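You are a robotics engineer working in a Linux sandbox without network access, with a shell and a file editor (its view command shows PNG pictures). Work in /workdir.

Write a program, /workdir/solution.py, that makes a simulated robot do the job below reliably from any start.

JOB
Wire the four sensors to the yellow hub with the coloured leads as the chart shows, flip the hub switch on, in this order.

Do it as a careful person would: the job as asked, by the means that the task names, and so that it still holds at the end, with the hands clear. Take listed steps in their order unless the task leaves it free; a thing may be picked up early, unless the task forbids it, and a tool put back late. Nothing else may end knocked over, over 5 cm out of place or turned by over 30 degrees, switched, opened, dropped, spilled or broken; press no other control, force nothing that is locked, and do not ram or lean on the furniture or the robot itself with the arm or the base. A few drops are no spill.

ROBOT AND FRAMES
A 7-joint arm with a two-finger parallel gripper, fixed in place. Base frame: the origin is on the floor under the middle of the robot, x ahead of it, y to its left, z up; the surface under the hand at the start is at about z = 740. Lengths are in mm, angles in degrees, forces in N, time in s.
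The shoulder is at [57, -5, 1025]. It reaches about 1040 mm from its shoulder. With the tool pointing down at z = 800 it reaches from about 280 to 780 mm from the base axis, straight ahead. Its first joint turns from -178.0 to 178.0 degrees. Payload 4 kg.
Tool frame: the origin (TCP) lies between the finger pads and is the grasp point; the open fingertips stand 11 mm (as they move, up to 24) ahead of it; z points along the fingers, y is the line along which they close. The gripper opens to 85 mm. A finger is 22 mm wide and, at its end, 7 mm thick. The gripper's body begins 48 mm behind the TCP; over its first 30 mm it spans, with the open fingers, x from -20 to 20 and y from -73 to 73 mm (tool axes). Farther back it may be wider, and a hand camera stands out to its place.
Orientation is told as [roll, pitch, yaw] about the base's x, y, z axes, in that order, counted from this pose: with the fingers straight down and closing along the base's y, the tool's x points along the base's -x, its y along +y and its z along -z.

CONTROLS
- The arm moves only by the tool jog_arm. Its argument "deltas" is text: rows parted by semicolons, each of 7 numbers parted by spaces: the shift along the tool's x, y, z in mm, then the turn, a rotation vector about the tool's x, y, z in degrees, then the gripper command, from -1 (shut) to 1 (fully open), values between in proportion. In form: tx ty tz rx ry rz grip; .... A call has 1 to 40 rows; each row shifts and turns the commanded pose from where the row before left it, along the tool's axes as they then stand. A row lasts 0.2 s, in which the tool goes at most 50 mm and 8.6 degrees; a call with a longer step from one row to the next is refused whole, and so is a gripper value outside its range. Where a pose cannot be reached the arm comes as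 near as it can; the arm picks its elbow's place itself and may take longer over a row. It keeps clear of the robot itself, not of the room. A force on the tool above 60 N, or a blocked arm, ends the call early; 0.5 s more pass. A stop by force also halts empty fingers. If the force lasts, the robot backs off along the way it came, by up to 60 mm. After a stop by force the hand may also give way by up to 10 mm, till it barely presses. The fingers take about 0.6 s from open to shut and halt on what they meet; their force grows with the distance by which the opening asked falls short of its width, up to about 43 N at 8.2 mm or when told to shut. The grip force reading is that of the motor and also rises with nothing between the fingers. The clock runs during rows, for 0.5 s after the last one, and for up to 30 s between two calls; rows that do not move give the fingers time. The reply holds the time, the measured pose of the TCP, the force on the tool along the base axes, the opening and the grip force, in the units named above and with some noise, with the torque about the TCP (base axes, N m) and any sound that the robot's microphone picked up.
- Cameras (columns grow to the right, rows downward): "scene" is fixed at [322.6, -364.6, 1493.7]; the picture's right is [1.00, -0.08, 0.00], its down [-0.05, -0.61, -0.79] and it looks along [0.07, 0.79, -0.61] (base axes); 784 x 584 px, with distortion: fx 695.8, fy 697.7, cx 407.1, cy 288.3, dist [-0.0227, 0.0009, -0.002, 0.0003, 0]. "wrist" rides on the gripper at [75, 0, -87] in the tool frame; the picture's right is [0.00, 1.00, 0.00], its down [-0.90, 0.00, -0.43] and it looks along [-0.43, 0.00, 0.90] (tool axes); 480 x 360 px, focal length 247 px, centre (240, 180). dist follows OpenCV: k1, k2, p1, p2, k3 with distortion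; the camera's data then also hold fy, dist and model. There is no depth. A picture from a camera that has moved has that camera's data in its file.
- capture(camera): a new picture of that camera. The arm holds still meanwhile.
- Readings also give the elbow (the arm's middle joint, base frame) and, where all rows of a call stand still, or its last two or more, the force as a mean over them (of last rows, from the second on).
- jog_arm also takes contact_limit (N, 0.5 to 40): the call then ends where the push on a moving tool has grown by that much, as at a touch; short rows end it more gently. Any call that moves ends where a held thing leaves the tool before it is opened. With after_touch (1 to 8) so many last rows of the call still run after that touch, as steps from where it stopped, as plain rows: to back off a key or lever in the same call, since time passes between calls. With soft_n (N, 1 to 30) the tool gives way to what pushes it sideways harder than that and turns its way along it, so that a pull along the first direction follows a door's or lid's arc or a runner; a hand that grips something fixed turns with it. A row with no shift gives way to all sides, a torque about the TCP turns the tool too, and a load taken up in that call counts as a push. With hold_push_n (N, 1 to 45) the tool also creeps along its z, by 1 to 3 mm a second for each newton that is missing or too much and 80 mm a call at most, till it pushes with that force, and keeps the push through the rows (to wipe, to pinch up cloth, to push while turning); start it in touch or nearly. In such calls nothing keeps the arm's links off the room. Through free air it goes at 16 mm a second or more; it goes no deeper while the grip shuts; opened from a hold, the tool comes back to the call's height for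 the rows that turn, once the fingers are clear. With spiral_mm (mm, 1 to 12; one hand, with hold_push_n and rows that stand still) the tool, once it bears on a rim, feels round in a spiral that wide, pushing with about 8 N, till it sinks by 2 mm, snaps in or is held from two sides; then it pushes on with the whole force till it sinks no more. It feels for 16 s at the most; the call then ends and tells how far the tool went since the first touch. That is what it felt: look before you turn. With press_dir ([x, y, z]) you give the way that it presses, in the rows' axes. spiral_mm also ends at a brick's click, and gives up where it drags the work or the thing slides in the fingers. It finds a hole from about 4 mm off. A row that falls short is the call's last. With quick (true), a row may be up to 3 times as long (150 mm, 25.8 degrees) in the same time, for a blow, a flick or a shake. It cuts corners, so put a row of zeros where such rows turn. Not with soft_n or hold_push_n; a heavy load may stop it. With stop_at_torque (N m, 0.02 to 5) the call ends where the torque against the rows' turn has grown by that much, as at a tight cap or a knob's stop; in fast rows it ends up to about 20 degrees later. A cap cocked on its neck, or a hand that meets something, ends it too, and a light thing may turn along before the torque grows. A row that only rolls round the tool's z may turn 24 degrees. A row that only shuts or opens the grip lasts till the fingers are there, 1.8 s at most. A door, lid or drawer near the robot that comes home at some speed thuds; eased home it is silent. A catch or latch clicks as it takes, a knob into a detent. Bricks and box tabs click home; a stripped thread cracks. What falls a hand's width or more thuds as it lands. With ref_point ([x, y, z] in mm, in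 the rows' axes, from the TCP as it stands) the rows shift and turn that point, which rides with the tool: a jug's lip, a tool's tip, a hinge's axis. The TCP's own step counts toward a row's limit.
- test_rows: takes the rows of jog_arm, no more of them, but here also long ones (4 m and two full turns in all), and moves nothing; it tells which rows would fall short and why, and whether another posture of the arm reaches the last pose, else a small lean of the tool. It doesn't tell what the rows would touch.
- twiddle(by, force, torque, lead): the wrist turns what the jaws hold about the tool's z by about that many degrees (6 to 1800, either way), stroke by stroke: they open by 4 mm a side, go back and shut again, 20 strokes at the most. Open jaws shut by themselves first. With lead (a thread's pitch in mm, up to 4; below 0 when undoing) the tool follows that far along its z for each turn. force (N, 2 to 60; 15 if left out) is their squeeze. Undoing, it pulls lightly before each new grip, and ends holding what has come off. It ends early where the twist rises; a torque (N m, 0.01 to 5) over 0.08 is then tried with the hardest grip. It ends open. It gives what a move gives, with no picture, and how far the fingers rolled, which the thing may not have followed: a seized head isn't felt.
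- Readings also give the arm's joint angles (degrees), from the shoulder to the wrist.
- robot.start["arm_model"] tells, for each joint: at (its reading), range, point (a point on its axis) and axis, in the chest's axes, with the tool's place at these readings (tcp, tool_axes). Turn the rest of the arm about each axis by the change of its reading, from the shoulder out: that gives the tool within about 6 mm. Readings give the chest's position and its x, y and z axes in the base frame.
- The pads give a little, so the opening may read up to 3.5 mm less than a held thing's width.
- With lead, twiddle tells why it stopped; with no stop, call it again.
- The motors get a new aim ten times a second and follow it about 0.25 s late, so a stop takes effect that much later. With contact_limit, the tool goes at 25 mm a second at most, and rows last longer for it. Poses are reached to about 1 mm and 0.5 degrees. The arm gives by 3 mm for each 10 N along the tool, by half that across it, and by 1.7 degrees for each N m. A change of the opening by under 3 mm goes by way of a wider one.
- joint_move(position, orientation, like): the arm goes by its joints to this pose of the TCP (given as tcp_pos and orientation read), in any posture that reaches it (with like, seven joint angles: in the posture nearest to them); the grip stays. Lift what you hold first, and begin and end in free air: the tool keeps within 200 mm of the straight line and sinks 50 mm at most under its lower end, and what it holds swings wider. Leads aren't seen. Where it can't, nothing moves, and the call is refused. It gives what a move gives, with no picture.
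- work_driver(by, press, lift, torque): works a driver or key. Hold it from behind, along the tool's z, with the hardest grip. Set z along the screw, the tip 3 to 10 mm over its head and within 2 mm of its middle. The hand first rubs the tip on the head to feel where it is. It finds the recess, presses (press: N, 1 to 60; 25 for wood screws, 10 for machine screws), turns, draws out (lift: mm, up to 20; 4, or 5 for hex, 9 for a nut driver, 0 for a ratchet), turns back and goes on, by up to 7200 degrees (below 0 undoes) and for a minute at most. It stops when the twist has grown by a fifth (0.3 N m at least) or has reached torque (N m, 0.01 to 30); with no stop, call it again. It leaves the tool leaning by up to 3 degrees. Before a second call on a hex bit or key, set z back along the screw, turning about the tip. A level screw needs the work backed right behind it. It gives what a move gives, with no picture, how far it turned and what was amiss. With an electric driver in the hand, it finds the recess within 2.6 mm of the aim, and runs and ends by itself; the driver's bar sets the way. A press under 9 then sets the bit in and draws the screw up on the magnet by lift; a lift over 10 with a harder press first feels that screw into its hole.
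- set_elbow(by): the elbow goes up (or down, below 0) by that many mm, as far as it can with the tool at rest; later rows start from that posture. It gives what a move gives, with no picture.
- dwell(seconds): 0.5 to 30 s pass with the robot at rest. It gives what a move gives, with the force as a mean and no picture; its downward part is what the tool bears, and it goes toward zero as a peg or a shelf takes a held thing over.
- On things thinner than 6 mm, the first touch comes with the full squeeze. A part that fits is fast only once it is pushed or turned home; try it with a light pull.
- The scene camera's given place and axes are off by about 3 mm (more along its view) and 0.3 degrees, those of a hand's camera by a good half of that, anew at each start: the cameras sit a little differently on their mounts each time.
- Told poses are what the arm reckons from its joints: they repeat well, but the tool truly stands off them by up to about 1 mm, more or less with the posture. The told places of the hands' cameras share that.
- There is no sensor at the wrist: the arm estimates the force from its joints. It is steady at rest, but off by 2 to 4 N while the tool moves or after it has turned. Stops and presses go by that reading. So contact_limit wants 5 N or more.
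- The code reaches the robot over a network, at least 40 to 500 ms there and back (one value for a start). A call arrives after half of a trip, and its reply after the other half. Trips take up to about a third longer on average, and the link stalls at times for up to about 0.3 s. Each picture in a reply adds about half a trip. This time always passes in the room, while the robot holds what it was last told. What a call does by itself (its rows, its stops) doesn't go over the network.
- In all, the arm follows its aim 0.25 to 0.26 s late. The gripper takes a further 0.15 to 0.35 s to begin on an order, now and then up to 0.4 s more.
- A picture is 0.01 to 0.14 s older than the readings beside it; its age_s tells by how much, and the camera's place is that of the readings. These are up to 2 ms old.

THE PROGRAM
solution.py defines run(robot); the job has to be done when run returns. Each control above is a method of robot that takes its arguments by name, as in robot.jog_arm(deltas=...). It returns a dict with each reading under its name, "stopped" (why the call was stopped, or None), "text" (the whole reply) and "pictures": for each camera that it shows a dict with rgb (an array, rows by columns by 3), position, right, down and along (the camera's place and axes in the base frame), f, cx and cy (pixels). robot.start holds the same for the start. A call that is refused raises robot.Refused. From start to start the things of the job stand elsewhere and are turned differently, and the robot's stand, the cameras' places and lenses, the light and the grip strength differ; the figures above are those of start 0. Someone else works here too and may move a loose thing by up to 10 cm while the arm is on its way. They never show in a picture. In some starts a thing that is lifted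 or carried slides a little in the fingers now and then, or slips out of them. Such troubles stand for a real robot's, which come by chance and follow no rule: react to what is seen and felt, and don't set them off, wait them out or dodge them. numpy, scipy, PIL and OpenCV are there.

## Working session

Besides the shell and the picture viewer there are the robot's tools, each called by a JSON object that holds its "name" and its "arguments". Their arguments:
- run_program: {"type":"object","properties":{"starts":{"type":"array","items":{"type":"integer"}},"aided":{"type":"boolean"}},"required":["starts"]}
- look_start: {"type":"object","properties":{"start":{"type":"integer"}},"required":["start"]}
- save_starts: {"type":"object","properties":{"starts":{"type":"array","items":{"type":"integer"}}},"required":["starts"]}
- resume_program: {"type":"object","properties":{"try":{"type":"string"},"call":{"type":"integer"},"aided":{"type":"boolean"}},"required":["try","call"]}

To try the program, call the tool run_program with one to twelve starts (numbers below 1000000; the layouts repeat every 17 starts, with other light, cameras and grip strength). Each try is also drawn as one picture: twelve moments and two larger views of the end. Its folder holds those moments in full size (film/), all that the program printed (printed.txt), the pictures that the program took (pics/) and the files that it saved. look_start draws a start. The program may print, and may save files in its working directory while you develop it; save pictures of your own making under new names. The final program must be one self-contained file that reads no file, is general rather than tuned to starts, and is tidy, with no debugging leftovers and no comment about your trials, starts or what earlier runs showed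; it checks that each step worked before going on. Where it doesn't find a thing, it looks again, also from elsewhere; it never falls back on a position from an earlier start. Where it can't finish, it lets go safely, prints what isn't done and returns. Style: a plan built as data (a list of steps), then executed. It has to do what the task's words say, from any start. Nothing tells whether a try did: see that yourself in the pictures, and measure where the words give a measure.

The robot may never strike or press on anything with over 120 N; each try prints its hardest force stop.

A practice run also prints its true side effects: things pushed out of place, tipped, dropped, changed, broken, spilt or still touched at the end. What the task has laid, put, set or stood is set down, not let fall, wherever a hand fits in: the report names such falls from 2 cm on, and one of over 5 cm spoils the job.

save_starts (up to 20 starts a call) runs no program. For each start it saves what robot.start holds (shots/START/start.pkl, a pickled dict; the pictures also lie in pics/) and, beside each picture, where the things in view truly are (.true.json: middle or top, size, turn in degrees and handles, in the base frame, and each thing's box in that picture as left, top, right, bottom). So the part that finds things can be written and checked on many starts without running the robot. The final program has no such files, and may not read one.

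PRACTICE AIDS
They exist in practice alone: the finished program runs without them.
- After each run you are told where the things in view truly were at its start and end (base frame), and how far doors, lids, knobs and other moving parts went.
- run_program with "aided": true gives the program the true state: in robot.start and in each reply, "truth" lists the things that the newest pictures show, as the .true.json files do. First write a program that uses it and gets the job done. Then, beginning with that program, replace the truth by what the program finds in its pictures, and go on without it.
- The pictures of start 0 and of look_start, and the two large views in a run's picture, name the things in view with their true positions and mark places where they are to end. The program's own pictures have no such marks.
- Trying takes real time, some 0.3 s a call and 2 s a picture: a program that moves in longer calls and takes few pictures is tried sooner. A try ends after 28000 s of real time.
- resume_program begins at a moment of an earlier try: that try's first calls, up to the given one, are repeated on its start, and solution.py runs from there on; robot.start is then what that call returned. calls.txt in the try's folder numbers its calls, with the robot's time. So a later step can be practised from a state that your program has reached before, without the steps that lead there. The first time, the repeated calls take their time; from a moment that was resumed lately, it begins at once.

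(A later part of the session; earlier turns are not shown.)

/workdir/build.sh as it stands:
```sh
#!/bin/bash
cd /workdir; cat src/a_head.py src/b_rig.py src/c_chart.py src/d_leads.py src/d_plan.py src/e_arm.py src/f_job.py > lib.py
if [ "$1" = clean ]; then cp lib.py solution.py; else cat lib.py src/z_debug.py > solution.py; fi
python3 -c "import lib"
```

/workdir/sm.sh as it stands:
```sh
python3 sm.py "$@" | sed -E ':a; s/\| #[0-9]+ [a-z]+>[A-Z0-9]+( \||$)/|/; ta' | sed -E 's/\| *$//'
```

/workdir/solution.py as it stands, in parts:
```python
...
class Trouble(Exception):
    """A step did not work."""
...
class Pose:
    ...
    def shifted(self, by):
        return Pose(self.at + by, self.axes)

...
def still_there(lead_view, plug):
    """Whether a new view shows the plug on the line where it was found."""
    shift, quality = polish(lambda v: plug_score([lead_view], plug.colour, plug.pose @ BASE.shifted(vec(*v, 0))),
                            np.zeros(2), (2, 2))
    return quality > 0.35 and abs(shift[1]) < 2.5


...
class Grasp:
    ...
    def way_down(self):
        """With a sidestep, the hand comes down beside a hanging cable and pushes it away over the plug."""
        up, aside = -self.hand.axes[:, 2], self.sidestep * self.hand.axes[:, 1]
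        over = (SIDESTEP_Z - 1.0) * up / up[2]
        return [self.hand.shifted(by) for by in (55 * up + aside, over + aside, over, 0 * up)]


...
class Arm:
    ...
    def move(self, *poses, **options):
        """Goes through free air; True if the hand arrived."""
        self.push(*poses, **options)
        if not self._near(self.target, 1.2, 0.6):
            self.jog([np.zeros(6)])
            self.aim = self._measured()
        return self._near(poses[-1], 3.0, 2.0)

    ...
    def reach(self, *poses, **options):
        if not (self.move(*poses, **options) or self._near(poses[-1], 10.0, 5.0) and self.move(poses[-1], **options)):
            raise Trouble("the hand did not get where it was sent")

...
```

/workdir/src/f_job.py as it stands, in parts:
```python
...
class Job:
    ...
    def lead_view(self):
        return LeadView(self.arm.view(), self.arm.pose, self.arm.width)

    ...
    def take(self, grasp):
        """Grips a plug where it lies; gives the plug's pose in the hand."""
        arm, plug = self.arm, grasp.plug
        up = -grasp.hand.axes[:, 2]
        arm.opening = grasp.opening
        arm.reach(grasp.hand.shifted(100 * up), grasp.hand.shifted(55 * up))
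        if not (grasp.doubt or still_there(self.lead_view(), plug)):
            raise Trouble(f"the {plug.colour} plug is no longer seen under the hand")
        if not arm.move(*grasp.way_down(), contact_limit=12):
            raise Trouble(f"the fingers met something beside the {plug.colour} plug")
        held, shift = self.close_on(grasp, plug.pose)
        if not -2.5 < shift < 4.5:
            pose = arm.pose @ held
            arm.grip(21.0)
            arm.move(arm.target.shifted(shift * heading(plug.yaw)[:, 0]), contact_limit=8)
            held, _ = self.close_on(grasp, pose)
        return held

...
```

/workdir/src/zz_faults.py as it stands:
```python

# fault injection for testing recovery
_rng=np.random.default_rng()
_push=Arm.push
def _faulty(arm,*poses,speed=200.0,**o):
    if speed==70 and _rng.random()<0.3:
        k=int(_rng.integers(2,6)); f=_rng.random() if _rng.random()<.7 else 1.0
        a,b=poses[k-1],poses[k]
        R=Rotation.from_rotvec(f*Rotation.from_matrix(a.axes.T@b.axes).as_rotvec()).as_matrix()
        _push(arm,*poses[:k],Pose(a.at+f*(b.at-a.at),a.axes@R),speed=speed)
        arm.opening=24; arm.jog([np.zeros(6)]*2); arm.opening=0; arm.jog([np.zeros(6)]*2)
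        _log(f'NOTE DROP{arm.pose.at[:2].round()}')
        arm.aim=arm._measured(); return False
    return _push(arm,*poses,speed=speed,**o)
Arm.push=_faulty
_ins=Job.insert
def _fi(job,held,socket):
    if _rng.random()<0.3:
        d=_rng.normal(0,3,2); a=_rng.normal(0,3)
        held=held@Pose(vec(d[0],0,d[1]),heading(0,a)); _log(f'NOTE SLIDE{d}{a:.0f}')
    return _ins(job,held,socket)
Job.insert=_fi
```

{"name": "run_program", "arguments": {"starts": [18,19,20,21,22,23,24,25,26,27,28,29], "aided": true}}

```text
start 18: the program ran to its end; ended at 421 s after 294 calls; force stops 0; side effects: none; picture: runs/014_start18/film.png
truly, at the start (base frame, mm): yellow lead middle [131.0, 556.0, 743.0]; yellow plug middle [238.0, 632.0, 747.0], turned -66.0 degrees; yellow plug middle [260.0, 582.0, 747.0], turned -66.0 degrees; black lead middle [302.0, 220.0, 743.0]; black plug middle [353.0, 324.0, 747.0], turned -45.0 degrees; black plug middle [424.0, 302.0, 747.0], turned -50.0 degrees; orange lead middle [493.0, 93.0, 743.0]; orange plug middle [510.0, 222.0, 747.0], turned -19.0 degrees; orange plug middle [561.0, 205.0, 747.0], turned -19.0 degrees; blue lead middle [266.0, 351.0, 743.0]; blue plug middle [328.0, 460.0, 747.0], turned -38.0 degrees; blue plug middle [372.0, 434.0, 747.0], turned -44.0 degrees; hub switch middle [454.0, 454.0, 831.0], turned to 0.0 degrees (shut 0.0, open 90.0)
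truly, at the end (base frame, mm): yellow lead middle [263.0, 444.0, 776.0]; yellow plug middle [409.0, 438.0, 785.0], turned -45.0 degrees; yellow plug middle [257.0, 589.0, 785.0], turned -45.0 degrees; black lead middle [386.0, 298.0, 761.0]; black plug middle [381.0, 466.0, 785.0], turned -44.0 degrees; black plug middle [551.0, 296.0, 785.0], turned -45.0 degrees; orange lead middle [451.0, 219.0, 762.0]; orange plug middle [494.0, 353.0, 785.0], turned -45.0 degrees; orange plug middle [589.0, 257.0, 785.0], turned -45.0 degrees; blue lead middle [300.0, 383.0, 761.0]; blue plug middle [296.0, 551.0, 785.0], turned -45.0 degrees; blue plug middle [466.0, 381.0, 785.0], turned -45.0 degrees; hub switch middle [454.0, 454.0, 831.0], turned to 90.0 degrees (shut 0.0, open 90.0); wiring chart middle [578.0, 622.0, 873.0], turned -48.0 degrees
truly, parts that move: hub switch turns from 0 (shut) to 90 (open) degrees: 0 at the start, 0 to 90 on the way, 90 at the end
The chart shows yellow: LOW to 3, blue: MID to 5, black: HIGH to 2, orange: TOP to 6
Done: the sensors are wired as the chart shows and the hub is switched on.

start 19: the program ran to its end; ended at 506 s after 272 calls; force stops 0; side effects: none; picture: runs/014_start19/film.png
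truly, at the start (base frame, mm): yellow lead middle [131.0, 532.0, 743.0]; yellow plug middle [243.0, 599.0, 747.0], turned -71.0 degrees; yellow plug middle [261.0, 548.0, 747.0], turned -71.0 degrees; black lead middle [361.0, 262.0, 744.0]; black plug middle [411.0, 383.0, 747.0], turned -36.0 degrees; black plug middle [455.0, 351.0, 747.0], turned -36.0 degrees; orange lead middle [334.0, 127.0, 743.0]; orange plug middle [390.0, 245.0, 747.0], turned -37.0 degrees; orange plug middle [433.0, 213.0, 747.0], turned -37.0 degrees; blue lead middle [257.0, 355.0, 743.0]; blue plug middle [280.0, 483.0, 747.0], turned -22.0 degrees; blue plug middle [330.0, 463.0, 747.0], turned -22.0 degrees; hub switch middle [419.0, 489.0, 831.0], turned to 0.0 degrees (shut 0.0, open 90.0)
truly, at the end (base frame, mm): yellow lead middle [213.0, 466.0, 763.0]; yellow plug middle [222.0, 625.0, 785.0], turned -45.0 degrees; yellow plug middle [374.0, 473.0, 785.0], turned -45.0 degrees; black lead middle [350.0, 333.0, 764.0]; black plug middle [346.0, 501.0, 785.0], turned -44.0 degrees; black plug middle [515.0, 331.0, 785.0], turned -45.0 degrees; orange lead middle [422.0, 249.0, 761.0]; orange plug middle [459.0, 388.0, 785.0], turned -45.0 degrees; orange plug middle [554.0, 292.0, 785.0], turned -45.0 degrees; blue lead middle [262.0, 421.0, 761.0]; blue plug middle [261.0, 586.0, 785.0], turned -45.0 degrees; blue plug middle [430.0, 416.0, 786.0], turned -47.0 degrees; hub switch middle [419.0, 489.0, 831.0], turned to 90.0 degrees (shut 0.0, open 90.0)
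truly, parts that move: hub switch turns from 0 (shut) to 90 (open) degrees: 0 at the start, 0 to 90 on the way, 90 at the end
The chart shows yellow: LOW to 3, blue: MID to 5, black: HIGH to 2, orange: TOP to 6
Done: the sensors are wired as the chart shows and the hub is switched on.

start 20: the program ran to its end; ended at 395 s after 273 calls; force stops 0; side effects: none; picture: runs/014_start20/film.png
truly, at the start (base frame, mm): yellow lead middle [130.0, 324.0, 743.0]; yellow plug middle [227.0, 412.0, 747.0], turned -59.0 degrees; yellow plug middle [253.0, 366.0, 747.0], turned -63.0 degrees; black lead middle [319.0, 295.0, 743.0]; black plug middle [438.0, 345.0, 747.0], turned -80.0 degrees; black plug middle [452.0, 291.0, 747.0], turned -80.0 degrees; orange lead middle [451.0, 71.0, 743.0]; orange plug middle [526.0, 178.0, 747.0], turned -47.0 degrees; orange plug middle [563.0, 139.0, 747.0], turned -47.0 degrees; blue lead middle [244.0, 351.0, 744.0]; blue plug middle [339.0, 475.0, 747.0], turned -46.0 degrees; blue plug middle [339.0, 392.0, 747.0], turned -41.0 degrees; hub switch middle [489.0, 419.0, 831.0], turned to 0.0 degrees (shut 0.0, open 90.0)
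truly, at the end (base frame, mm): yellow lead middle [290.0, 389.0, 761.0]; yellow plug middle [293.0, 554.0, 785.0], turned -44.0 degrees; yellow plug middle [445.0, 402.0, 785.0], turned -45.0 degrees; black lead middle [420.0, 264.0, 760.0]; black plug middle [416.0, 430.0, 785.0], turned -44.0 degrees; black plug middle [586.0, 261.0, 785.0], turned -45.0 degrees; orange lead middle [491.0, 179.0, 762.0]; orange plug middle [529.0, 317.0, 785.0], turned -45.0 degrees; orange plug middle [625.0, 222.0, 785.0], turned -45.0 degrees; blue lead middle [331.0, 352.0, 764.0]; blue plug middle [331.0, 515.0, 785.0], turned -45.0 degrees; blue plug middle [501.0, 345.0, 786.0], turned -45.0 degrees; hub switch middle [489.0, 419.0, 831.0], turned to 90.0 degrees (shut 0.0, open 90.0); wiring chart middle [604.0, 591.0, 873.0], turned -47.0 degrees
truly, parts that move: hub switch turns from 0 (shut) to 90 (open) degrees: 0 at the start, 0 to 90 on the way, 90 at the end
The chart shows yellow: LOW to 3, blue: MID to 5, black: HIGH to 2, orange: TOP to 6
Done: the sensors are wired as the chart shows and the hub is switched on.

start 21: the program ran to its end; ended at 416 s after 275 calls; force stops 0; side effects: none; picture: runs/014_start21/film.png
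truly, at the start (base frame, mm): yellow lead middle [192.0, 512.0, 743.0]; yellow plug middle [234.0, 629.0, 747.0], turned -40.0 degrees; yellow plug middle [295.0, 605.0, 747.0], turned -35.0 degrees; black lead middle [365.0, 224.0, 743.0]; black plug middle [393.0, 352.0, 747.0], turned -24.0 degrees; black plug middle [441.0, 329.0, 747.0], turned -30.0 degrees; orange lead middle [394.0, 253.0, 745.0]; orange plug middle [513.0, 307.0, 747.0], turned -79.0 degrees; orange plug middle [525.0, 254.0, 747.0], turned -76.0 degrees; blue lead middle [206.0, 483.0, 745.0]; blue plug middle [329.0, 530.0, 747.0], turned -79.0 degrees; blue plug middle [336.0, 477.0, 747.0], turned -78.0 degrees; hub switch middle [489.0, 489.0, 831.0], turned to 0.0 degrees (shut 0.0, open 90.0)
truly, at the end (base frame, mm): yellow lead middle [289.0, 461.0, 762.0]; yellow plug middle [293.0, 624.0, 785.0], turned -44.0 degrees; yellow plug middle [445.0, 473.0, 785.0], turned -45.0 degrees; black lead middle [422.0, 333.0, 762.0]; black plug middle [417.0, 501.0, 785.0], turned -44.0 degrees; black plug middle [586.0, 331.0, 785.0], turned -45.0 degrees; orange lead middle [488.0, 253.0, 761.0]; orange plug middle [529.0, 388.0, 785.0], turned -45.0 degrees; orange plug middle [625.0, 293.0, 785.0], turned -46.0 degrees; blue lead middle [330.0, 424.0, 763.0]; blue plug middle [331.0, 586.0, 785.0], turned -45.0 degrees; blue plug middle [501.0, 416.0, 785.0], turned -45.0 degrees; hub switch middle [489.0, 489.0, 831.0], turned to 89.9 degrees (shut 0.0, open 90.0); wiring chart middle [638.0, 625.0, 873.0], turned -48.0 degrees
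truly, parts that move: hub switch turns from 0 (shut) to 90 (open) degrees: 0 at the start, 0 to 89.9 on the way, 89.9 at the end
The chart shows yellow: LOW to 3, blue: MID to 5, black: HIGH to 2, orange: TOP to 6
Done: the sensors are wired as the chart shows and the hub is switched on.

start 22: the program ran to its end; ended at 448 s after 297 calls; force stops 0; side effects: none; picture: runs/014_start22/film.png
truly, at the start (base frame, mm): yellow lead middle [301.0, 48.0, 744.0]; yellow plug middle [400.0, 134.0, 747.0], turned -61.0 degrees; yellow plug middle [426.0, 86.0, 747.0], turned -62.0 degrees; black lead middle [342.0, -169.0, 743.0]; black plug middle [467.0, -132.0, 747.0], turned -86.0 degrees; black plug middle [471.0, -186.0, 747.0], turned -86.0 degrees; orange lead middle [415.0, -298.0, 743.0]; orange plug middle [541.0, -262.0, 747.0], turned -86.0 degrees; orange plug middle [545.0, -316.0, 747.0], turned -86.0 degrees; blue lead middle [391.0, 21.0, 743.0]; blue plug middle [519.0, 45.0, 747.0], turned -91.0 degrees; blue plug middle [518.0, -9.0, 747.0], turned -91.0 degrees; hub switch middle [592.0, -50.0, 831.0], turned to 0.0 degrees (shut 0.0, open 90.0)
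truly, at the end (base frame, mm): yellow lead middle [430.0, 81.0, 762.0]; yellow plug middle [549.0, 185.0, 785.0], turned -90.0 degrees; yellow plug middle [549.0, -30.0, 785.0], turned -91.0 degrees; black lead middle [433.0, -110.0, 763.0]; black plug middle [549.0, 10.0, 786.0], turned -90.0 degrees; black plug middle [549.0, -230.0, 785.0], turned -90.0 degrees; orange lead middle [424.0, -214.0, 762.0]; orange plug middle [549.0, -150.0, 785.0], turned -90.0 degrees; orange plug middle [549.0, -285.0, 785.0], turned -90.0 degrees; blue lead middle [433.0, 9.0, 762.0]; blue plug middle [549.0, 130.0, 785.0], turned -90.0 degrees; blue plug middle [549.0, -110.0, 785.0], turned -90.0 degrees; hub switch middle [592.0, -50.0, 831.0], turned to 90.0 degrees (shut 0.0, open 90.0); wiring chart middle [800.0, -108.0, 873.0], turned -93.0 degrees
truly, parts that move: hub switch turns from 0 (shut) to 90 (open) degrees: 0 at the start, 0 to 90 on the way, 90 at the end
The chart shows yellow: LOW to 3, blue: MID to 5, black: HIGH to 2, orange: TOP to 6
Done: the sensors are wired as the chart shows and the hub is switched on.

start 23: the program ran to its end; ended at 427 s after 264 calls; force stops 0; side effects: none; picture: runs/014_start23/film.png
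truly, at the start (base frame, mm): yellow lead middle [163.0, 441.0, 743.0]; yellow plug middle [219.0, 559.0, 747.0], turned -37.0 degrees; yellow plug middle [262.0, 526.0, 747.0], turned -37.0 degrees; black lead middle [343.0, 233.0, 743.0]; black plug middle [428.0, 332.0, 747.0], turned -52.0 degrees; black plug middle [461.0, 290.0, 747.0], turned -52.0 degrees; orange lead middle [513.0, 101.0, 743.0]; orange plug middle [519.0, 232.0, 747.0], turned -15.0 degrees; orange plug middle [572.0, 218.0, 747.0], turned -15.0 degrees; blue lead middle [272.0, 243.0, 744.0]; blue plug middle [292.0, 371.0, 747.0], turned -20.0 degrees; blue plug middle [339.0, 355.0, 747.0], turned -21.0 degrees; hub switch middle [454.0, 454.0, 831.0], turned to 0.0 degrees (shut 0.0, open 90.0)
truly, at the end (base frame, mm): yellow lead middle [253.0, 426.0, 761.0]; yellow plug middle [257.0, 590.0, 785.0], turned -45.0 degrees; yellow plug middle [409.0, 438.0, 785.0], turned -45.0 degrees; black lead middle [384.0, 299.0, 763.0]; black plug middle [381.0, 466.0, 786.0], turned -45.0 degrees; black plug middle [551.0, 296.0, 785.0], turned -45.0 degrees; orange lead middle [451.0, 219.0, 762.0]; orange plug middle [494.0, 353.0, 785.0], turned -45.0 degrees; orange plug middle [589.0, 257.0, 785.0], turned -45.0 degrees; blue lead middle [292.0, 396.0, 761.0]; blue plug middle [296.0, 551.0, 785.0], turned -45.0 degrees; blue plug middle [465.0, 380.0, 786.0], turned -46.0 degrees; hub switch middle [454.0, 454.0, 831.0], turned to 90.0 degrees (shut 0.0, open 90.0); wiring chart middle [550.0, 643.0, 873.0], turned -45.0 degrees
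truly, parts that move: hub switch turns from 0 (shut) to 90 (open) degrees: 0 at the start, 0 to 90 on the way, 90 at the end
The chart shows yellow: LOW to 3, blue: MID to 5, black: HIGH to 2, orange: TOP to 6
Done: the sensors are wired as the chart shows and the hub is switched on.

start 24: the program ran to its end; ended at 598 s after 322 calls; force stops 0; side effects: none; picture: runs/014_start24/film.png
truly, at the start (base frame, mm): yellow lead middle [232.0, 426.0, 743.0]; yellow plug middle [292.0, 543.0, 747.0], turned -39.0 degrees; yellow plug middle [334.0, 509.0, 747.0], turned -39.0 degrees; black lead middle [392.0, 243.0, 744.0]; black plug middle [476.0, 336.0, 747.0], turned -50.0 degrees; black plug middle [514.0, 300.0, 747.0], turned -54.0 degrees; orange lead middle [370.0, 104.0, 743.0]; orange plug middle [473.0, 181.0, 747.0], turned -61.0 degrees; orange plug middle [498.0, 137.0, 747.0], turned -67.0 degrees; blue lead middle [273.0, 233.0, 743.0]; blue plug middle [316.0, 356.0, 747.0], turned -31.0 degrees; blue plug middle [362.0, 328.0, 747.0], turned -32.0 degrees; hub switch middle [489.0, 419.0, 831.0], turned to 0.0 degrees (shut 0.0, open 90.0)
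truly, at the end (base frame, mm): yellow lead middle [284.0, 395.0, 762.0]; yellow plug middle [293.0, 554.0, 785.0], turned -45.0 degrees; yellow plug middle [445.0, 402.0, 785.0], turned -45.0 degrees; black lead middle [418.0, 265.0, 762.0]; black plug middle [416.0, 430.0, 785.0], turned -45.0 degrees; black plug middle [585.0, 261.0, 784.0], turned -45.0 degrees; orange lead middle [490.0, 180.0, 761.0]; orange plug middle [529.0, 317.0, 785.0], turned -45.0 degrees; orange plug middle [625.0, 222.0, 785.0], turned -45.0 degrees; blue lead middle [336.0, 347.0, 761.0]; blue plug middle [331.0, 515.0, 785.0], turned -45.0 degrees; blue plug middle [501.0, 346.0, 785.0], turned -45.0 degrees; hub switch middle [489.0, 419.0, 831.0], turned to 89.8 degrees (shut 0.0, open 90.0); wiring chart middle [604.0, 607.0, 873.0], turned -46.0 degrees
truly, parts that move: hub switch turns from 0 (shut) to 90 (open) degrees: 0 at the start, 0 to 89.9 on the way, 89.8 at the end
The chart shows yellow: LOW to 3, blue: MID to 5, black: HIGH to 2, orange: TOP to 6
Done: the sensors are wired as the chart shows and the hub is switched on.

start 25: the program ran to its end; ended at 487 s after 271 calls; force stops 0; side effects: none; picture: runs/014_start25/film.png
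truly, at the start (base frame, mm): yellow lead middle [167.0, 503.0, 743.0]; yellow plug middle [267.0, 588.0, 747.0], turned -62.0 degrees; yellow plug middle [293.0, 540.0, 747.0], turned -62.0 degrees; black lead middle [354.0, 211.0, 743.0]; black plug middle [421.0, 323.0, 747.0], turned -43.0 degrees; black plug middle [460.0, 287.0, 747.0], turned -43.0 degrees; orange lead middle [475.0, 117.0, 743.0]; orange plug middle [493.0, 246.0, 747.0], turned -20.0 degrees; orange plug middle [544.0, 228.0, 747.0], turned -20.0 degrees; blue lead middle [210.0, 380.0, 743.0]; blue plug middle [324.0, 444.0, 747.0], turned -72.0 degrees; blue plug middle [340.0, 393.0, 747.0], turned -72.0 degrees; hub switch middle [489.0, 419.0, 831.0], turned to 0.0 degrees (shut 0.0, open 90.0); valve middle [-14.0, 651.0, 752.0], turned 135.0 degrees
truly, at the end (base frame, mm): yellow lead middle [286.0, 393.0, 762.0]; yellow plug middle [293.0, 554.0, 785.0], turned -45.0 degrees; yellow plug middle [445.0, 402.0, 785.0], turned -45.0 degrees; black lead middle [418.0, 265.0, 762.0]; black plug middle [416.0, 430.0, 785.0], turned -45.0 degrees; black plug middle [586.0, 261.0, 785.0], turned -45.0 degrees; orange lead middle [493.0, 178.0, 761.0]; orange plug middle [529.0, 317.0, 785.0], turned -45.0 degrees; orange plug middle [625.0, 222.0, 785.0], turned -45.0 degrees; blue lead middle [336.0, 348.0, 762.0]; blue plug middle [331.0, 515.0, 786.0], turned -45.0 degrees; blue plug middle [501.0, 346.0, 785.0], turned -45.0 degrees; hub switch middle [489.0, 419.0, 831.0], turned to 89.9 degrees (shut 0.0, open 90.0); wiring chart middle [626.0, 583.0, 873.0], turned -44.0 degrees
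truly, parts that move: hub switch turns from 0 (shut) to 90 (open) degrees: 0 at the start, 0 to 90 on the way, 89.9 at the end
The chart shows yellow: LOW to 3, blue: MID to 5, black: HIGH to 2, orange: TOP to 6
Done: the sensors are wired as the chart shows and the hub is switched on.

start 26: the program ran to its end; ended at 466 s after 281 calls; force stops 0; side effects: none; picture: runs/014_start26/film.png
truly, at the start (base frame, mm): yellow lead middle [155.0, 450.0, 743.0]; yellow plug middle [246.0, 543.0, 747.0], turned -56.0 degrees; yellow plug middle [277.0, 499.0, 747.0], turned -57.0 degrees; black lead middle [420.0, 347.0, 743.0]; black plug middle [466.0, 469.0, 747.0], turned -32.0 degrees; black plug middle [511.0, 440.0, 747.0], turned -32.0 degrees; orange lead middle [459.0, 204.0, 743.0]; orange plug middle [523.0, 318.0, 747.0], turned -41.0 degrees; orange plug middle [564.0, 282.0, 747.0], turned -41.0 degrees; blue lead middle [273.0, 475.0, 743.0]; blue plug middle [373.0, 559.0, 747.0], turned -62.0 degrees; blue plug middle [399.0, 511.0, 747.0], turned -62.0 degrees; hub switch middle [525.0, 525.0, 831.0], turned to 0.0 degrees (shut 0.0, open 90.0)
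truly, at the end (base frame, mm): yellow lead middle [319.0, 502.0, 762.0]; yellow plug middle [328.0, 660.0, 785.0], turned -45.0 degrees; yellow plug middle [480.0, 508.0, 785.0], turned -45.0 degrees; black lead middle [456.0, 369.0, 762.0]; black plug middle [452.0, 536.0, 785.0], turned -45.0 degrees; black plug middle [621.0, 367.0, 785.0], turned -45.0 degrees; orange lead middle [517.0, 296.0, 761.0]; orange plug middle [565.0, 423.0, 785.0], turned -45.0 degrees; orange plug middle [660.0, 328.0, 785.0], turned -45.0 degrees; blue lead middle [371.0, 454.0, 761.0]; blue plug middle [367.0, 621.0, 785.0], turned -45.0 degrees; blue plug middle [536.0, 452.0, 785.0], turned -45.0 degrees; hub switch middle [525.0, 525.0, 831.0], turned to 90.0 degrees (shut 0.0, open 90.0); wiring chart middle [665.0, 665.0, 873.0], turned -44.0 degrees
truly, parts that move: hub switch turns from 0 (shut) to 90 (open) degrees: 0 at the start, 0 to 90 on the way, 90 at the end
The chart shows yellow: LOW to 3, blue: MID to 5, black: HIGH to 2, orange: TOP to 6
Done: the sensors are wired as the chart shows and the hub is switched on.

start 27: the program ran to its end; ended at 429 s after 296 calls; force stops 0; side effects: none; picture: runs/014_start27/film.png
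truly, at the start (base frame, mm): yellow lead middle [350.0, 170.0, 744.0]; yellow plug middle [481.0, 208.0, 747.0], turned -82.0 degrees; yellow plug middle [472.0, 161.0, 747.0], turned -85.0 degrees; black lead middle [363.0, -109.0, 743.0]; black plug middle [482.0, -55.0, 747.0], turned -77.0 degrees; black plug middle [494.0, -107.0, 747.0], turned -77.0 degrees; orange lead middle [371.0, -224.0, 743.0]; orange plug middle [498.0, -193.0, 747.0], turned -88.0 degrees; orange plug middle [500.0, -247.0, 747.0], turned -88.0 degrees; blue lead middle [391.0, 79.0, 743.0]; blue plug middle [517.0, 42.0, 747.0], turned -117.0 degrees; blue plug middle [491.0, -6.0, 747.0], turned -119.0 degrees; hub switch middle [592.0, 0.0, 831.0], turned to 0.0 degrees (shut 0.0, open 90.0)
truly, at the end (base frame, mm): yellow lead middle [430.0, 130.0, 762.0]; yellow plug middle [548.0, 235.0, 785.0], turned -90.0 degrees; yellow plug middle [549.0, 21.0, 785.0], turned -91.0 degrees; black lead middle [434.0, -54.0, 760.0]; black plug middle [549.0, 60.0, 785.0], turned -90.0 degrees; black plug middle [549.0, -180.0, 785.0], turned -91.0 degrees; orange lead middle [424.0, -164.0, 762.0]; orange plug middle [549.0, -100.0, 785.0], turned -90.0 degrees; orange plug middle [549.0, -235.0, 785.0], turned -90.0 degrees; blue lead middle [433.0, 62.0, 762.0]; blue plug middle [549.0, 180.0, 785.0], turned -90.0 degrees; blue plug middle [549.0, -60.0, 785.0], turned -90.0 degrees; hub switch middle [592.0, 0.0, 831.0], turned to 90.0 degrees (shut 0.0, open 90.0); wiring chart middle [792.0, 16.0, 873.0], turned -87.0 degrees
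truly, parts that move: hub switch turns from 0 (shut) to 90 (open) degrees: 0 at the start, 0 to 90 on the way, 90 at the end
The chart shows yellow: LOW to 3, blue: MID to 5, black: HIGH to 2, orange: TOP to 6
Done: the sensors are wired as the chart shows and the hub is switched on.

start 28: the program ran to its end; ended at 532 s after 296 calls; force stops 0; side effects: none; picture: runs/014_start28/film.png
truly, at the start (base frame, mm): yellow lead middle [243.0, 539.0, 743.0]; yellow plug middle [332.0, 636.0, 747.0], turned -54.0 degrees; yellow plug middle [363.0, 592.0, 747.0], turned -54.0 degrees; black lead middle [432.0, 269.0, 743.0]; black plug middle [491.0, 386.0, 747.0], turned -39.0 degrees; black plug middle [533.0, 352.0, 747.0], turned -39.0 degrees; orange lead middle [622.0, 207.0, 743.0]; orange plug middle [643.0, 336.0, 747.0], turned -21.0 degrees; orange plug middle [694.0, 317.0, 747.0], turned -21.0 degrees; blue lead middle [350.0, 374.0, 743.0]; blue plug middle [409.0, 491.0, 747.0], turned -39.0 degrees; blue plug middle [451.0, 457.0, 747.0], turned -39.0 degrees; hub switch middle [525.0, 525.0, 831.0], turned to 0.0 degrees (shut 0.0, open 90.0)
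truly, at the end (base frame, mm): yellow lead middle [319.0, 502.0, 761.0]; yellow plug middle [328.0, 660.0, 785.0], turned -45.0 degrees; yellow plug middle [480.0, 508.0, 785.0], turned -45.0 degrees; black lead middle [454.0, 372.0, 762.0]; black plug middle [452.0, 536.0, 785.0], turned -45.0 degrees; black plug middle [621.0, 367.0, 785.0], turned -45.0 degrees; orange lead middle [522.0, 289.0, 761.0]; orange plug middle [565.0, 423.0, 785.0], turned -45.0 degrees; orange plug middle [660.0, 328.0, 785.0], turned -45.0 degrees; blue lead middle [371.0, 455.0, 761.0]; blue plug middle [367.0, 621.0, 785.0], turned -45.0 degrees; blue plug middle [537.0, 452.0, 785.0], turned -45.0 degrees; hub switch middle [525.0, 525.0, 831.0], turned to 89.9 degrees (shut 0.0, open 90.0); wiring chart middle [673.0, 656.0, 873.0], turned -45.0 degrees
truly, parts that move: hub switch turns from 0 (shut) to 90 (open) degrees: 0 at the start, 0 to 89.9 on the way, 89.9 at the end
The chart shows yellow: LOW to 3, blue: MID to 5, black: HIGH to 2, orange: TOP to 6
Done: the sensors are wired as the chart shows and the hub is switched on.

start 29: the program ran to its end; ended at 507 s after 328 calls; force stops 0; side effects: none; picture: runs/014_start29/film.png
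truly, at the start (base frame, mm): yellow lead middle [101.0, 446.0, 743.0]; yellow plug middle [223.0, 493.0, 747.0], turned -81.0 degrees; yellow plug middle [232.0, 439.0, 747.0], turned -81.0 degrees; black lead middle [355.0, 269.0, 743.0]; black plug middle [424.0, 380.0, 747.0], turned -44.0 degrees; black plug middle [463.0, 342.0, 747.0], turned -44.0 degrees; orange lead middle [384.0, 164.0, 743.0]; orange plug middle [473.0, 259.0, 747.0], turned -55.0 degrees; orange plug middle [504.0, 215.0, 747.0], turned -55.0 degrees; blue lead middle [292.0, 364.0, 743.0]; blue plug middle [340.0, 486.0, 747.0], turned -33.0 degrees; blue plug middle [385.0, 456.0, 747.0], turned -33.0 degrees; hub switch middle [489.0, 489.0, 831.0], turned to 0.0 degrees (shut 0.0, open 90.0)
truly, at the end (base frame, mm): yellow lead middle [284.0, 466.0, 762.0]; yellow plug middle [293.0, 625.0, 785.0], turned -45.0 degrees; yellow plug middle [445.0, 473.0, 785.0], turned -45.0 degrees; black lead middle [417.0, 338.0, 760.0]; black plug middle [416.0, 501.0, 785.0], turned -45.0 degrees; black plug middle [586.0, 331.0, 785.0], turned -45.0 degrees; orange lead middle [484.0, 260.0, 760.0]; orange plug middle [529.0, 388.0, 785.0], turned -46.0 degrees; orange plug middle [625.0, 293.0, 785.0], turned -45.0 degrees; blue lead middle [336.0, 418.0, 761.0]; blue plug middle [331.0, 586.0, 785.0], turned -45.0 degrees; blue plug middle [501.0, 416.0, 785.0], turned -45.0 degrees; hub switch middle [489.0, 489.0, 831.0], turned to 90.0 degrees (shut 0.0, open 90.0); wiring chart middle [667.0, 582.0, 873.0], turned -46.0 degrees
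truly, parts that move: hub switch turns from 0 (shut) to 90 (open) degrees: 0 at the start, 0 to 90 on the way, 90 at the end
The chart shows yellow: LOW to 3, blue: MID to 5, black: HIGH to 2, orange: TOP to 6
seat plug 5 of 8: the black plug is no longer seen under the hand
seat plug 6 of 8: the black plug is no longer seen under the hand
seat plug 7 of 8: the black plug is no longer seen under the hand
Done: the sensors are wired as the chart shows and the hub is switched on.
```

```bash
cd /workdir; ./sm.sh '014*'; grep -n -B6 "no longer seen" runs/014_start29/log.txt | cut -c1-260; cat rv.py rec.py
```

```text
014_start18 | #198 blu>MID b-17,c3.6 park | #253 yel>3 b-4,c3.1
014_start19 
014_start20 
014_start21 | #234 ora>6 b-5,c2.5
    slides #166[ 1.  -1.4 -0.4]t90
014_start22 | #234 ora>TOP b-29,c3.4 park 
014_start23 
014_start24 | #49 blu>P park | #148 bla>P b-27,c3.7 park | #275 ora>6 b-4,c1.6 shift 5.0 shift 4.5 SPIRAL in[ 1.9  0.  -2.6]
    slides #262[-0.2  0.4  0.6]t91
014_start25 | #230 yel>LOW b-4,c3.3
014_start26 | #210 yel>3 b-4,c1.7 shift 6.0 shift 12.5 
    slides #226[-6.   0.9  0.2]t89
014_start27 | #235 blu>5 b-27,c3.9 park 
014_start28 | #185 ora>P park | #257 ora>TOP b-4,c2.9
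014_start29 | #155 bla>HIGH !!the black plug is no longer seen under the hand | #198 bla>HIGH !!the black plug is no longer seen under the hand | #244 bla>HIGH !!the black plug is no longer seen under the hand 
93-    jog#146 t235.5 [-45.8 -99.2  64.2] r[-0.2  0.   0.1] F[0.6 0.8 2.4] Mz0.12 w24.9 []  
94-scan#150 yel[-214.  136.    7.] y-61 p0 q0.79 | blu[-97.2 107.7   7. ] y29 p0 q0.74 | bla[-112.2  -90.6    7. ] y-13 p0 q0.68 | ora[-175.5 -214.9    7. ] y-41 p0 q0.83
95-HANDLE#155 bla[-112.2  -90.6    7. ] y-13 p0 q0.68 -> HIGH
96-scan#157 blu[-97.5 108.4   7. ] y29 p0 q0.87 | bla[-111.7  -91.     7. ] y-12 p0 q0.62 | ora[-174.8 -214.9    7. ] y-40 p0 q0.91
97-  take bla[-111.7  -91.     7. ] y-12 p0 q0.62 open 28 back -4 side -36 cost 0.3 [-115.6  -90.2   25.5] lean -0 T[-42.9  60.7  44.9] y0 t89 T[-111.5  -89.9    6.9] y-12 t90
98-    jog#162 t258.1 [-115.4  -89.7   80. ] r[ -0.1   0.1 -11.8] F[-0.6  1.5  1.3] Mz0.12 w27.9 []  
99:!! TROUBLE in handle_plug the black plug is no longer seen under the hand
--
117-    jog#190 t302.9 [-45.9  20.2  64.4] r[0.2 0.4 0.3] F[-2.5  1.3  1.6] Mz0.02 w24.9 []  
118-scan#193 blu[-97.3 107.8   7. ] y30 p0 q0.73 | bla[-112.4  -90.3    7. ] y-12 p0 q0.68 | ora[-175.3 -214.8    7. ] y-41 p0 q0.83
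119-HANDLE#198 bla[-112.4  -90.3    7. ] y-12 p0 q0.68 -> HIGH
120-scan#200 blu[-97.5 108.5   7. ] y30 p0 q0.87 | bla[-112.5  -91.2    7. ] y-12 p0 q0.60 | ora[-175.2 -215.2    7. ] y-41 p0 q0.91
121-  take bla[-112.5  -91.2    7. ] y-12 p0 q0.60 open 28 back -4 side -36 cost 0.3 [-116.4  -90.4   25.5] lean -0 T[-42.9  60.7  44.9] y0 t89 T[-111.5  -89.9    6.9] y-12 t90
122-    jog#205 t324.0 [-116.8  -90.4   80.2] r[ -0.2   0.2 -12.6] F[-1.6 -0.6  0.9] Mz0.07 w28.8 []  
123:!! TROUBLE in handle_plug the black plug is no longer seen under the hand
--
141-    jog#234 t368.8 [-46.5 179.1  63.8] r[0.2 0.2 0. ] F[ 0.8 -1.7  0. ] Mz0.0 w24.9 []  
142-scan#239 bla[-109.5  -93.2    7. ] y-26 p0 q0.72 | ora[-174.5 -216.     7. ] y-50 p0 q0.84
143-HANDLE#244 bla[-109.5  -93.2    7. ] y-26 p0 q0.72 -> HIGH
144-scan#246 bla[-109.1  -92.7    7. ] y-25 p0 q0.77 | ora[-174.3 -216.3    7. ] y-50 p0 q0.94
145-  take bla[-109.1  -92.7    7. ] y-25 p0 q0.77 open 28 back -4 side -36 cost 0.4 [-112.7  -91.    25.5] lean -0 T[-42.9  60.7  44.9] y0 t89 T[-108.6  -92.8    6.9] y-26 t90
146-    jog#252 t391.1 [-112.4  -90.9   80.2] r[  0.1   0.1 -25.1] F[ 1.5 -0.5  1.1] Mz0.12 w27.5 []  
147:!! TROUBLE in handle_plug the black plug is no longer seen under the hand
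import sys,pickle,cv2,numpy as np
# rv.py run out scale cols n...   (montage of recorded views; 'mid' = middle view of each scan)
run,out,sc,cols=sys.argv[1],sys.argv[2],float(sys.argv[3]),int(sys.argv[4])
R=pickle.load(open(run+'/rec.pkl','rb'))
V={r['n']:r for r in R if r['kind']=='view'}
ns=sys.argv[5:]
if ns==['over']: ns=[s['ns'][1] for s in R if s['kind']=='scan' and V[s['ns'][1]]['hand'][0][2]>200]
elif ns==['close']: ns=[s['ns'][1] for s in R if s['kind']=='scan' and V[s['ns'][1]]['hand'][0][2]<200]
elif ns==['hand']: ns=[n for n,v in V.items() if v['width']<20]
ims=[]
for n in map(int,ns):
    im=cv2.imdecode(V[n]['pic']['rgb'],1)[:,:,::-1].copy()
    im=cv2.resize(im,(int(480*sc),int(360*sc)),interpolation=cv2.INTER_CUBIC)
    cv2.putText(im,str(n),(5,15),0,.5,(0,255,0),1); ims.append(im)
while len(ims)%cols:ims.append(ims[0]*0)
cv2.imwrite(out,np.vstack([np.hstack(ims[i:i+cols]) for i in range(0,len(ims),cols)]))
import pickle,cv2,numpy as np
from lib import *
np.set_printoptions(suppress=True,linewidth=200,precision=1)
COL={'yellow':(0,220,255),'blue':(255,80,0),'black':(0,0,0),'orange':(0,110,255)}
class Rec:
    def __init__(s,run):
        s.R=pickle.load(open(run+'/rec.pkl','rb')); s.V={r['n']:r for r in s.R if r['kind']=='view'}
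        s.S={r['ns'][0]:r for r in s.R if r['kind']=='scan'}
    def lv(s,n):
        r=s.V[n]; pic={**r['pic'],'rgb':cv2.imdecode(r['pic']['rgb'],1)}
        return LeadView(View(pic,Pose(*r['frame']),Pose(*r['mount'])),Pose(*r['hand']),r['width'])
    def bench(s,n): return Bench([s.lv(k) for k in s.S[n]['ns']],s.S[n]['seated'])
    def truth(s,n):
        r=s.V[n]; f=Pose(*r['frame']); h=np.degrees(np.arctan2(f.axes[1,0],f.axes[0,0]))
        return [(t['name'].split()[0],f.inward(t['centre']),wrap(t['yaw']+90-h),t.get('tilt')) for t in r['truth'] or [] if t['name'].endswith(' plug')]
def paint(lv):
    im=sum(lv.likeness[c][...,None]*(COL[c] if c!='black' else (255,255,255)) for c in COL)
    return np.clip(im*lv.clear[...,None]+(1-lv.clear[...,None])*(lv.view.rgb[:,:,::-1]*.7+(0,50,0)),0,255).astype(np.uint8)
```

```bash
cd /workdir && grep -n -A28 "HANDLE#275" runs/014_start24/log.txt | cut -c1-250; grep -n -A24 "HANDLE#210" runs/014_start26/log.txt | cut -c1-250; python3 rv.py runs/014_start29 v/a.png 1.0 3 163 206 253
```

```text
172:HANDLE#275 ora[-150.2 -139.8    7. ] y27 p0 q0.72 -> 6
173-scan#277 ora[-149.8 -139.8    7. ] y27 p0 q0.84
174-  take ora[-149.8 -139.8    7. ] y27 p0 q0.84 open 28 back -4 side 36 cost 1.6 [-153.4 -141.6   25.5] lean -0 T[-149.9 -140.4    6.9] y27 t90 T[ -42.4 -235.2   44.9] y-0 t90
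175-    jog#282 t517.0 [-153.8 -141.6   81.1] r[ 0.   0.1 26.5] F[ 1.8 -0.8  1.6] Mz-0.01 w27.9 []  
176-    jog#284 t523.7 [-153.1 -141.5   26.9] r[-0.2  0.1 26.5] F[0.2 0.2 3.7] Mz0.02 w27.9 ['contact_limit']  
177-    jog#285 t524.9 [-153.1 -141.5   26.9] r[-0.2  0.  26.5] F[0.1 0.6 3.4] Mz0.01 w27.9 []  
178-    jog#286 t526.6 [-151.4 -141.9   27.5] r[-0.5 -0.2 26.5] F[2.5 0.2 4.5] Mz-0.05 w14.1 []  
179-  view#287 in hand T[-145.6 -139.     8.9] y26 t99 T[ -42.4 -235.2   44.9] y-0 t90
180-  shift 5.0
181-NOTE shift 5.0
182-    jog#288 t529.2 [-151.2 -141.9   27.9] r[-0.6 -0.2 26.5] F[-1.   0.8  0.6] Mz-0.03 w20.7 []  
183-    jog#289 t530.5 [-149.3 -140.5   27.3] r[-0.3  0.2 26.5] F[-0.8 -1.8  3. ] Mz0.04 w20.7 ['contact_limit']  
184-    jog#290 t531.6 [-149.3 -140.5   27.3] r[-0.3  0.2 26.5] F[-0.6 -1.6  2.9] Mz0.05 w20.7 []  
185-    jog#291 t533.2 [-148.6 -139.    27.7] r[-0.2 -0.2 26.5] F[-0.6  0.2  3.3] Mz0.04 w14.1 []  
186-  view#292 in hand T[-142.1 -135.4    8.9] y25 t97 T[ -42.4 -235.2   44.9] y-0 t90
187-  shift 4.5
188-NOTE shift 4.5
189-    jog#293 t537.5 [-75.9 -98.4  65.5] r[ 0.4 -0.4  0.2] F[-1.2  0.2 -1.4] Mz0.14 w14.1 []  
190-    jog#294 t538.6 [-75.9 -98.6  65.7] r[ 0.4 -0.4  0.2] F[-0.5  0.2 -1.7] Mz0.11 w14.1 []  
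191-  insert 6 held [-8.  -0.  20.7]
192-  view#295 in hand T[-68.5 -98.7  46.9] y-1 t98 T[ -42.4 -235.2   44.9] y-0 t90
193-  shift 0.0
194-    jog#296 t540.7 [-65.6 -99.6  66.6] r[ 0.  -0.1  0.2] F[-0.2 -1.3  0.3] Mz0.16 w14.1 ['contact_limit']  
195-    jog#297 t545.4 [ -58.4 -100.3   65.6] r[0.1 0.5 0.3] F[-2.3  1.2  1.3] Mz-0.17 w14.1 ['contact_limit']  stopped in row 18: the force on the tool changed by as much as was asked; the commanded pose now lies on the row's line, as far along as t
196-    jog#298 t547.2 [ -66.8 -100.3   68. ] r[-0.  -0.6 -0.3] F[1.5 0.8 0.7] Mz-0.25 w14.1 []  
197-    jog#299 t548.3 [-67.5 -99.7  67.8] r[-0.  -0.6 -0.3] F[0.6 0.6 0.3] Mz-0.18 w14.1 []  
198-    jog#300 t562.2 [-47.2 -99.2  64.7] r[-2.   4.9 -0.3] F[-1.6  0.9  0. ] Mz-0.29 w14.1 ['hold_push_n', 'spiral_mm', 'press_dir'] snap stopped in row 5: it sank and bears again, or is held from two sides; the commanded pose is now the measured o
199-    jog#301 t563.5 [-47.2 -99.2  64.7] r[-2.   4.9 -0.2] F[-0.9  0.9  0.1] Mz-0.28 w14.1 []  
200-  inserted True [ 1.9  0.  -2.6]
133:HANDLE#210 yel[-191.9  116.     7. ] y-15 p0 q0.77 -> 3
134-scan#213 yel[-191.4  115.9    7. ] y-14 p0 q0.91 | blu[-79.2 133.2   7. ] y-2 p0 q0.89
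135-  take yel[-191.4  115.9    7. ] y-14 p0 q0.91 open 28 back -4 side 0 cost 1.7 [-195.3  116.9   28.8] lean -0 T[-42.8 235.3  45.1] y0 t89 T[-191.2  116.5    7.1] y-12 t90
136-    jog#218 t360.7 [-195.5  116.6   83.3] r[ -0.4  -0.2 -13.8] F[-0.1 -1.1  0.3] Mz-0.05 w27.9 []  
137-    jog#220 t364.7 [-195.2  116.4   28.2] r[ -0.4  -0.3 -13.9] F[ 0.3 -0.6  0.7] Mz-0.11 w27.9 ['contact_limit']  
138-    jog#221 t366.2 [-195.1  116.3   28.2] r[ -0.4  -0.3 -13.9] F[ 0.5 -0.5  0.4] Mz-0.1 w14.5 []  
139-  view#222 in hand T[-42.8 235.3  45.1] y0 t89 T[-184.8  113.     7.1] y-14 t90
140-  shift 6.0
141-NOTE shift 6.0
142-    jog#223 t368.3 [-195.1  116.3   28.2] r[ -0.4  -0.3 -13.9] F[ 0.8 -0.5  0.2] Mz-0.09 w21.2 []  
143-    jog#224 t369.5 [-189.1  114.7   28.4] r[ -0.4  -0.2 -13.9] F[ 0.  -0.1  0.5] Mz0.03 w21.2 ['contact_limit']  
144-    jog#225 t370.9 [-189.2  114.7   28.4] r[ -0.4  -0.3 -13.9] F[-0.4 -0.1  0.4] Mz0.0 w14.1 []  
145-  view#226 in hand T[-42.8 235.3  45.1] y0 t89 T[-172.8  110.8    7.1] y-13 t89
146-  shift 12.5
147-NOTE shift 12.5
148-    jog#227 t376.0 [-83.7  19.4  67.1] r[-0.3 -0.4 -0.2] F[-1.2  1.5 -1.3] Mz0.13 w14.1 []  
149-  insert 3 held [-15.9   0.   21.5]
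150-  view#228 in hand T[-42.8 235.3  45.1] y0 t89 T[-66.7  19.   46.1] y1 t89
151-  shift 0.5
152-    jog#229 t377.8 [-73.7  19.5  67.6] r[-0.3 -0.4 -0.1] F[ 0.1 -0.9  0.6] Mz-0.03 w14.1 ['contact_limit']  
153-    jog#230 t383.7 [-57.3  20.6  65.7] r[-0.4  0.7  0.2] F[-1.7  1.3 -1.5] Mz0.05 w14.1 ['contact_limit'] snap stopped in row 25: the force on the tool changed by as much as was asked; the commanded pose now lies on the row's line, as far along a
154-    jog#231 t384.9 [-58.   20.4  66.4] r[-0.  -0.2 -0.1] F[-0.6  4.5 -3.9] Mz0.17 w14.1 []  
155-  inserted True [ 1.   0.4 -1. ]
156-    jog#232 t387.2 [-58.   20.4  66.5] r[ 0.1 -0.2 -0.1] F[-0.4  0.5  0.3] Mz0.08 w24.8 []  
157-scan#236 blu[-69.7 145.3   7. ] y39 p0 q0.81
```

View /workdir/v/a.png

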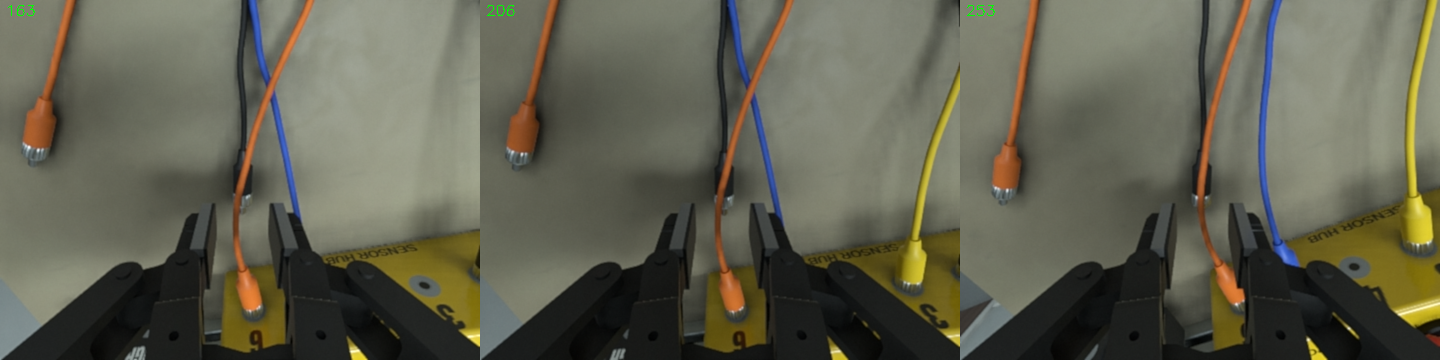

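```bash
cd /workdir && python3 - <<'E'
s=open('src/f_job.py').read()
old=s[s.index("        up = -grasp.hand.axes[:, 2]\n        arm.opening = grasp.opening"):s.index("            raise Trouble(f\"the fingers met something")]
new='''        above, *way_down = grasp.way_down()
        arm.opening = grasp.opening
        arm.reach(above.shifted(-45 * above.axes[:, 2]), above)
        if not (grasp.doubt or still_there(self.lead_view(), plug)):
            raise Trouble(f"the {plug.colour} plug is no longer seen under the hand")
        if not arm.move(*way_down, contact_limit=12):
'''
s=s.replace(old,new)
open('src/f_job.py','w').write(s)
E
rm -rf src_v3; cp -r src src_v3; ./build.sh; cat src/zz_faults.py >> solution.py; python3 -c "import solution"; rm -f log.txt
```

```text
(no output)
```

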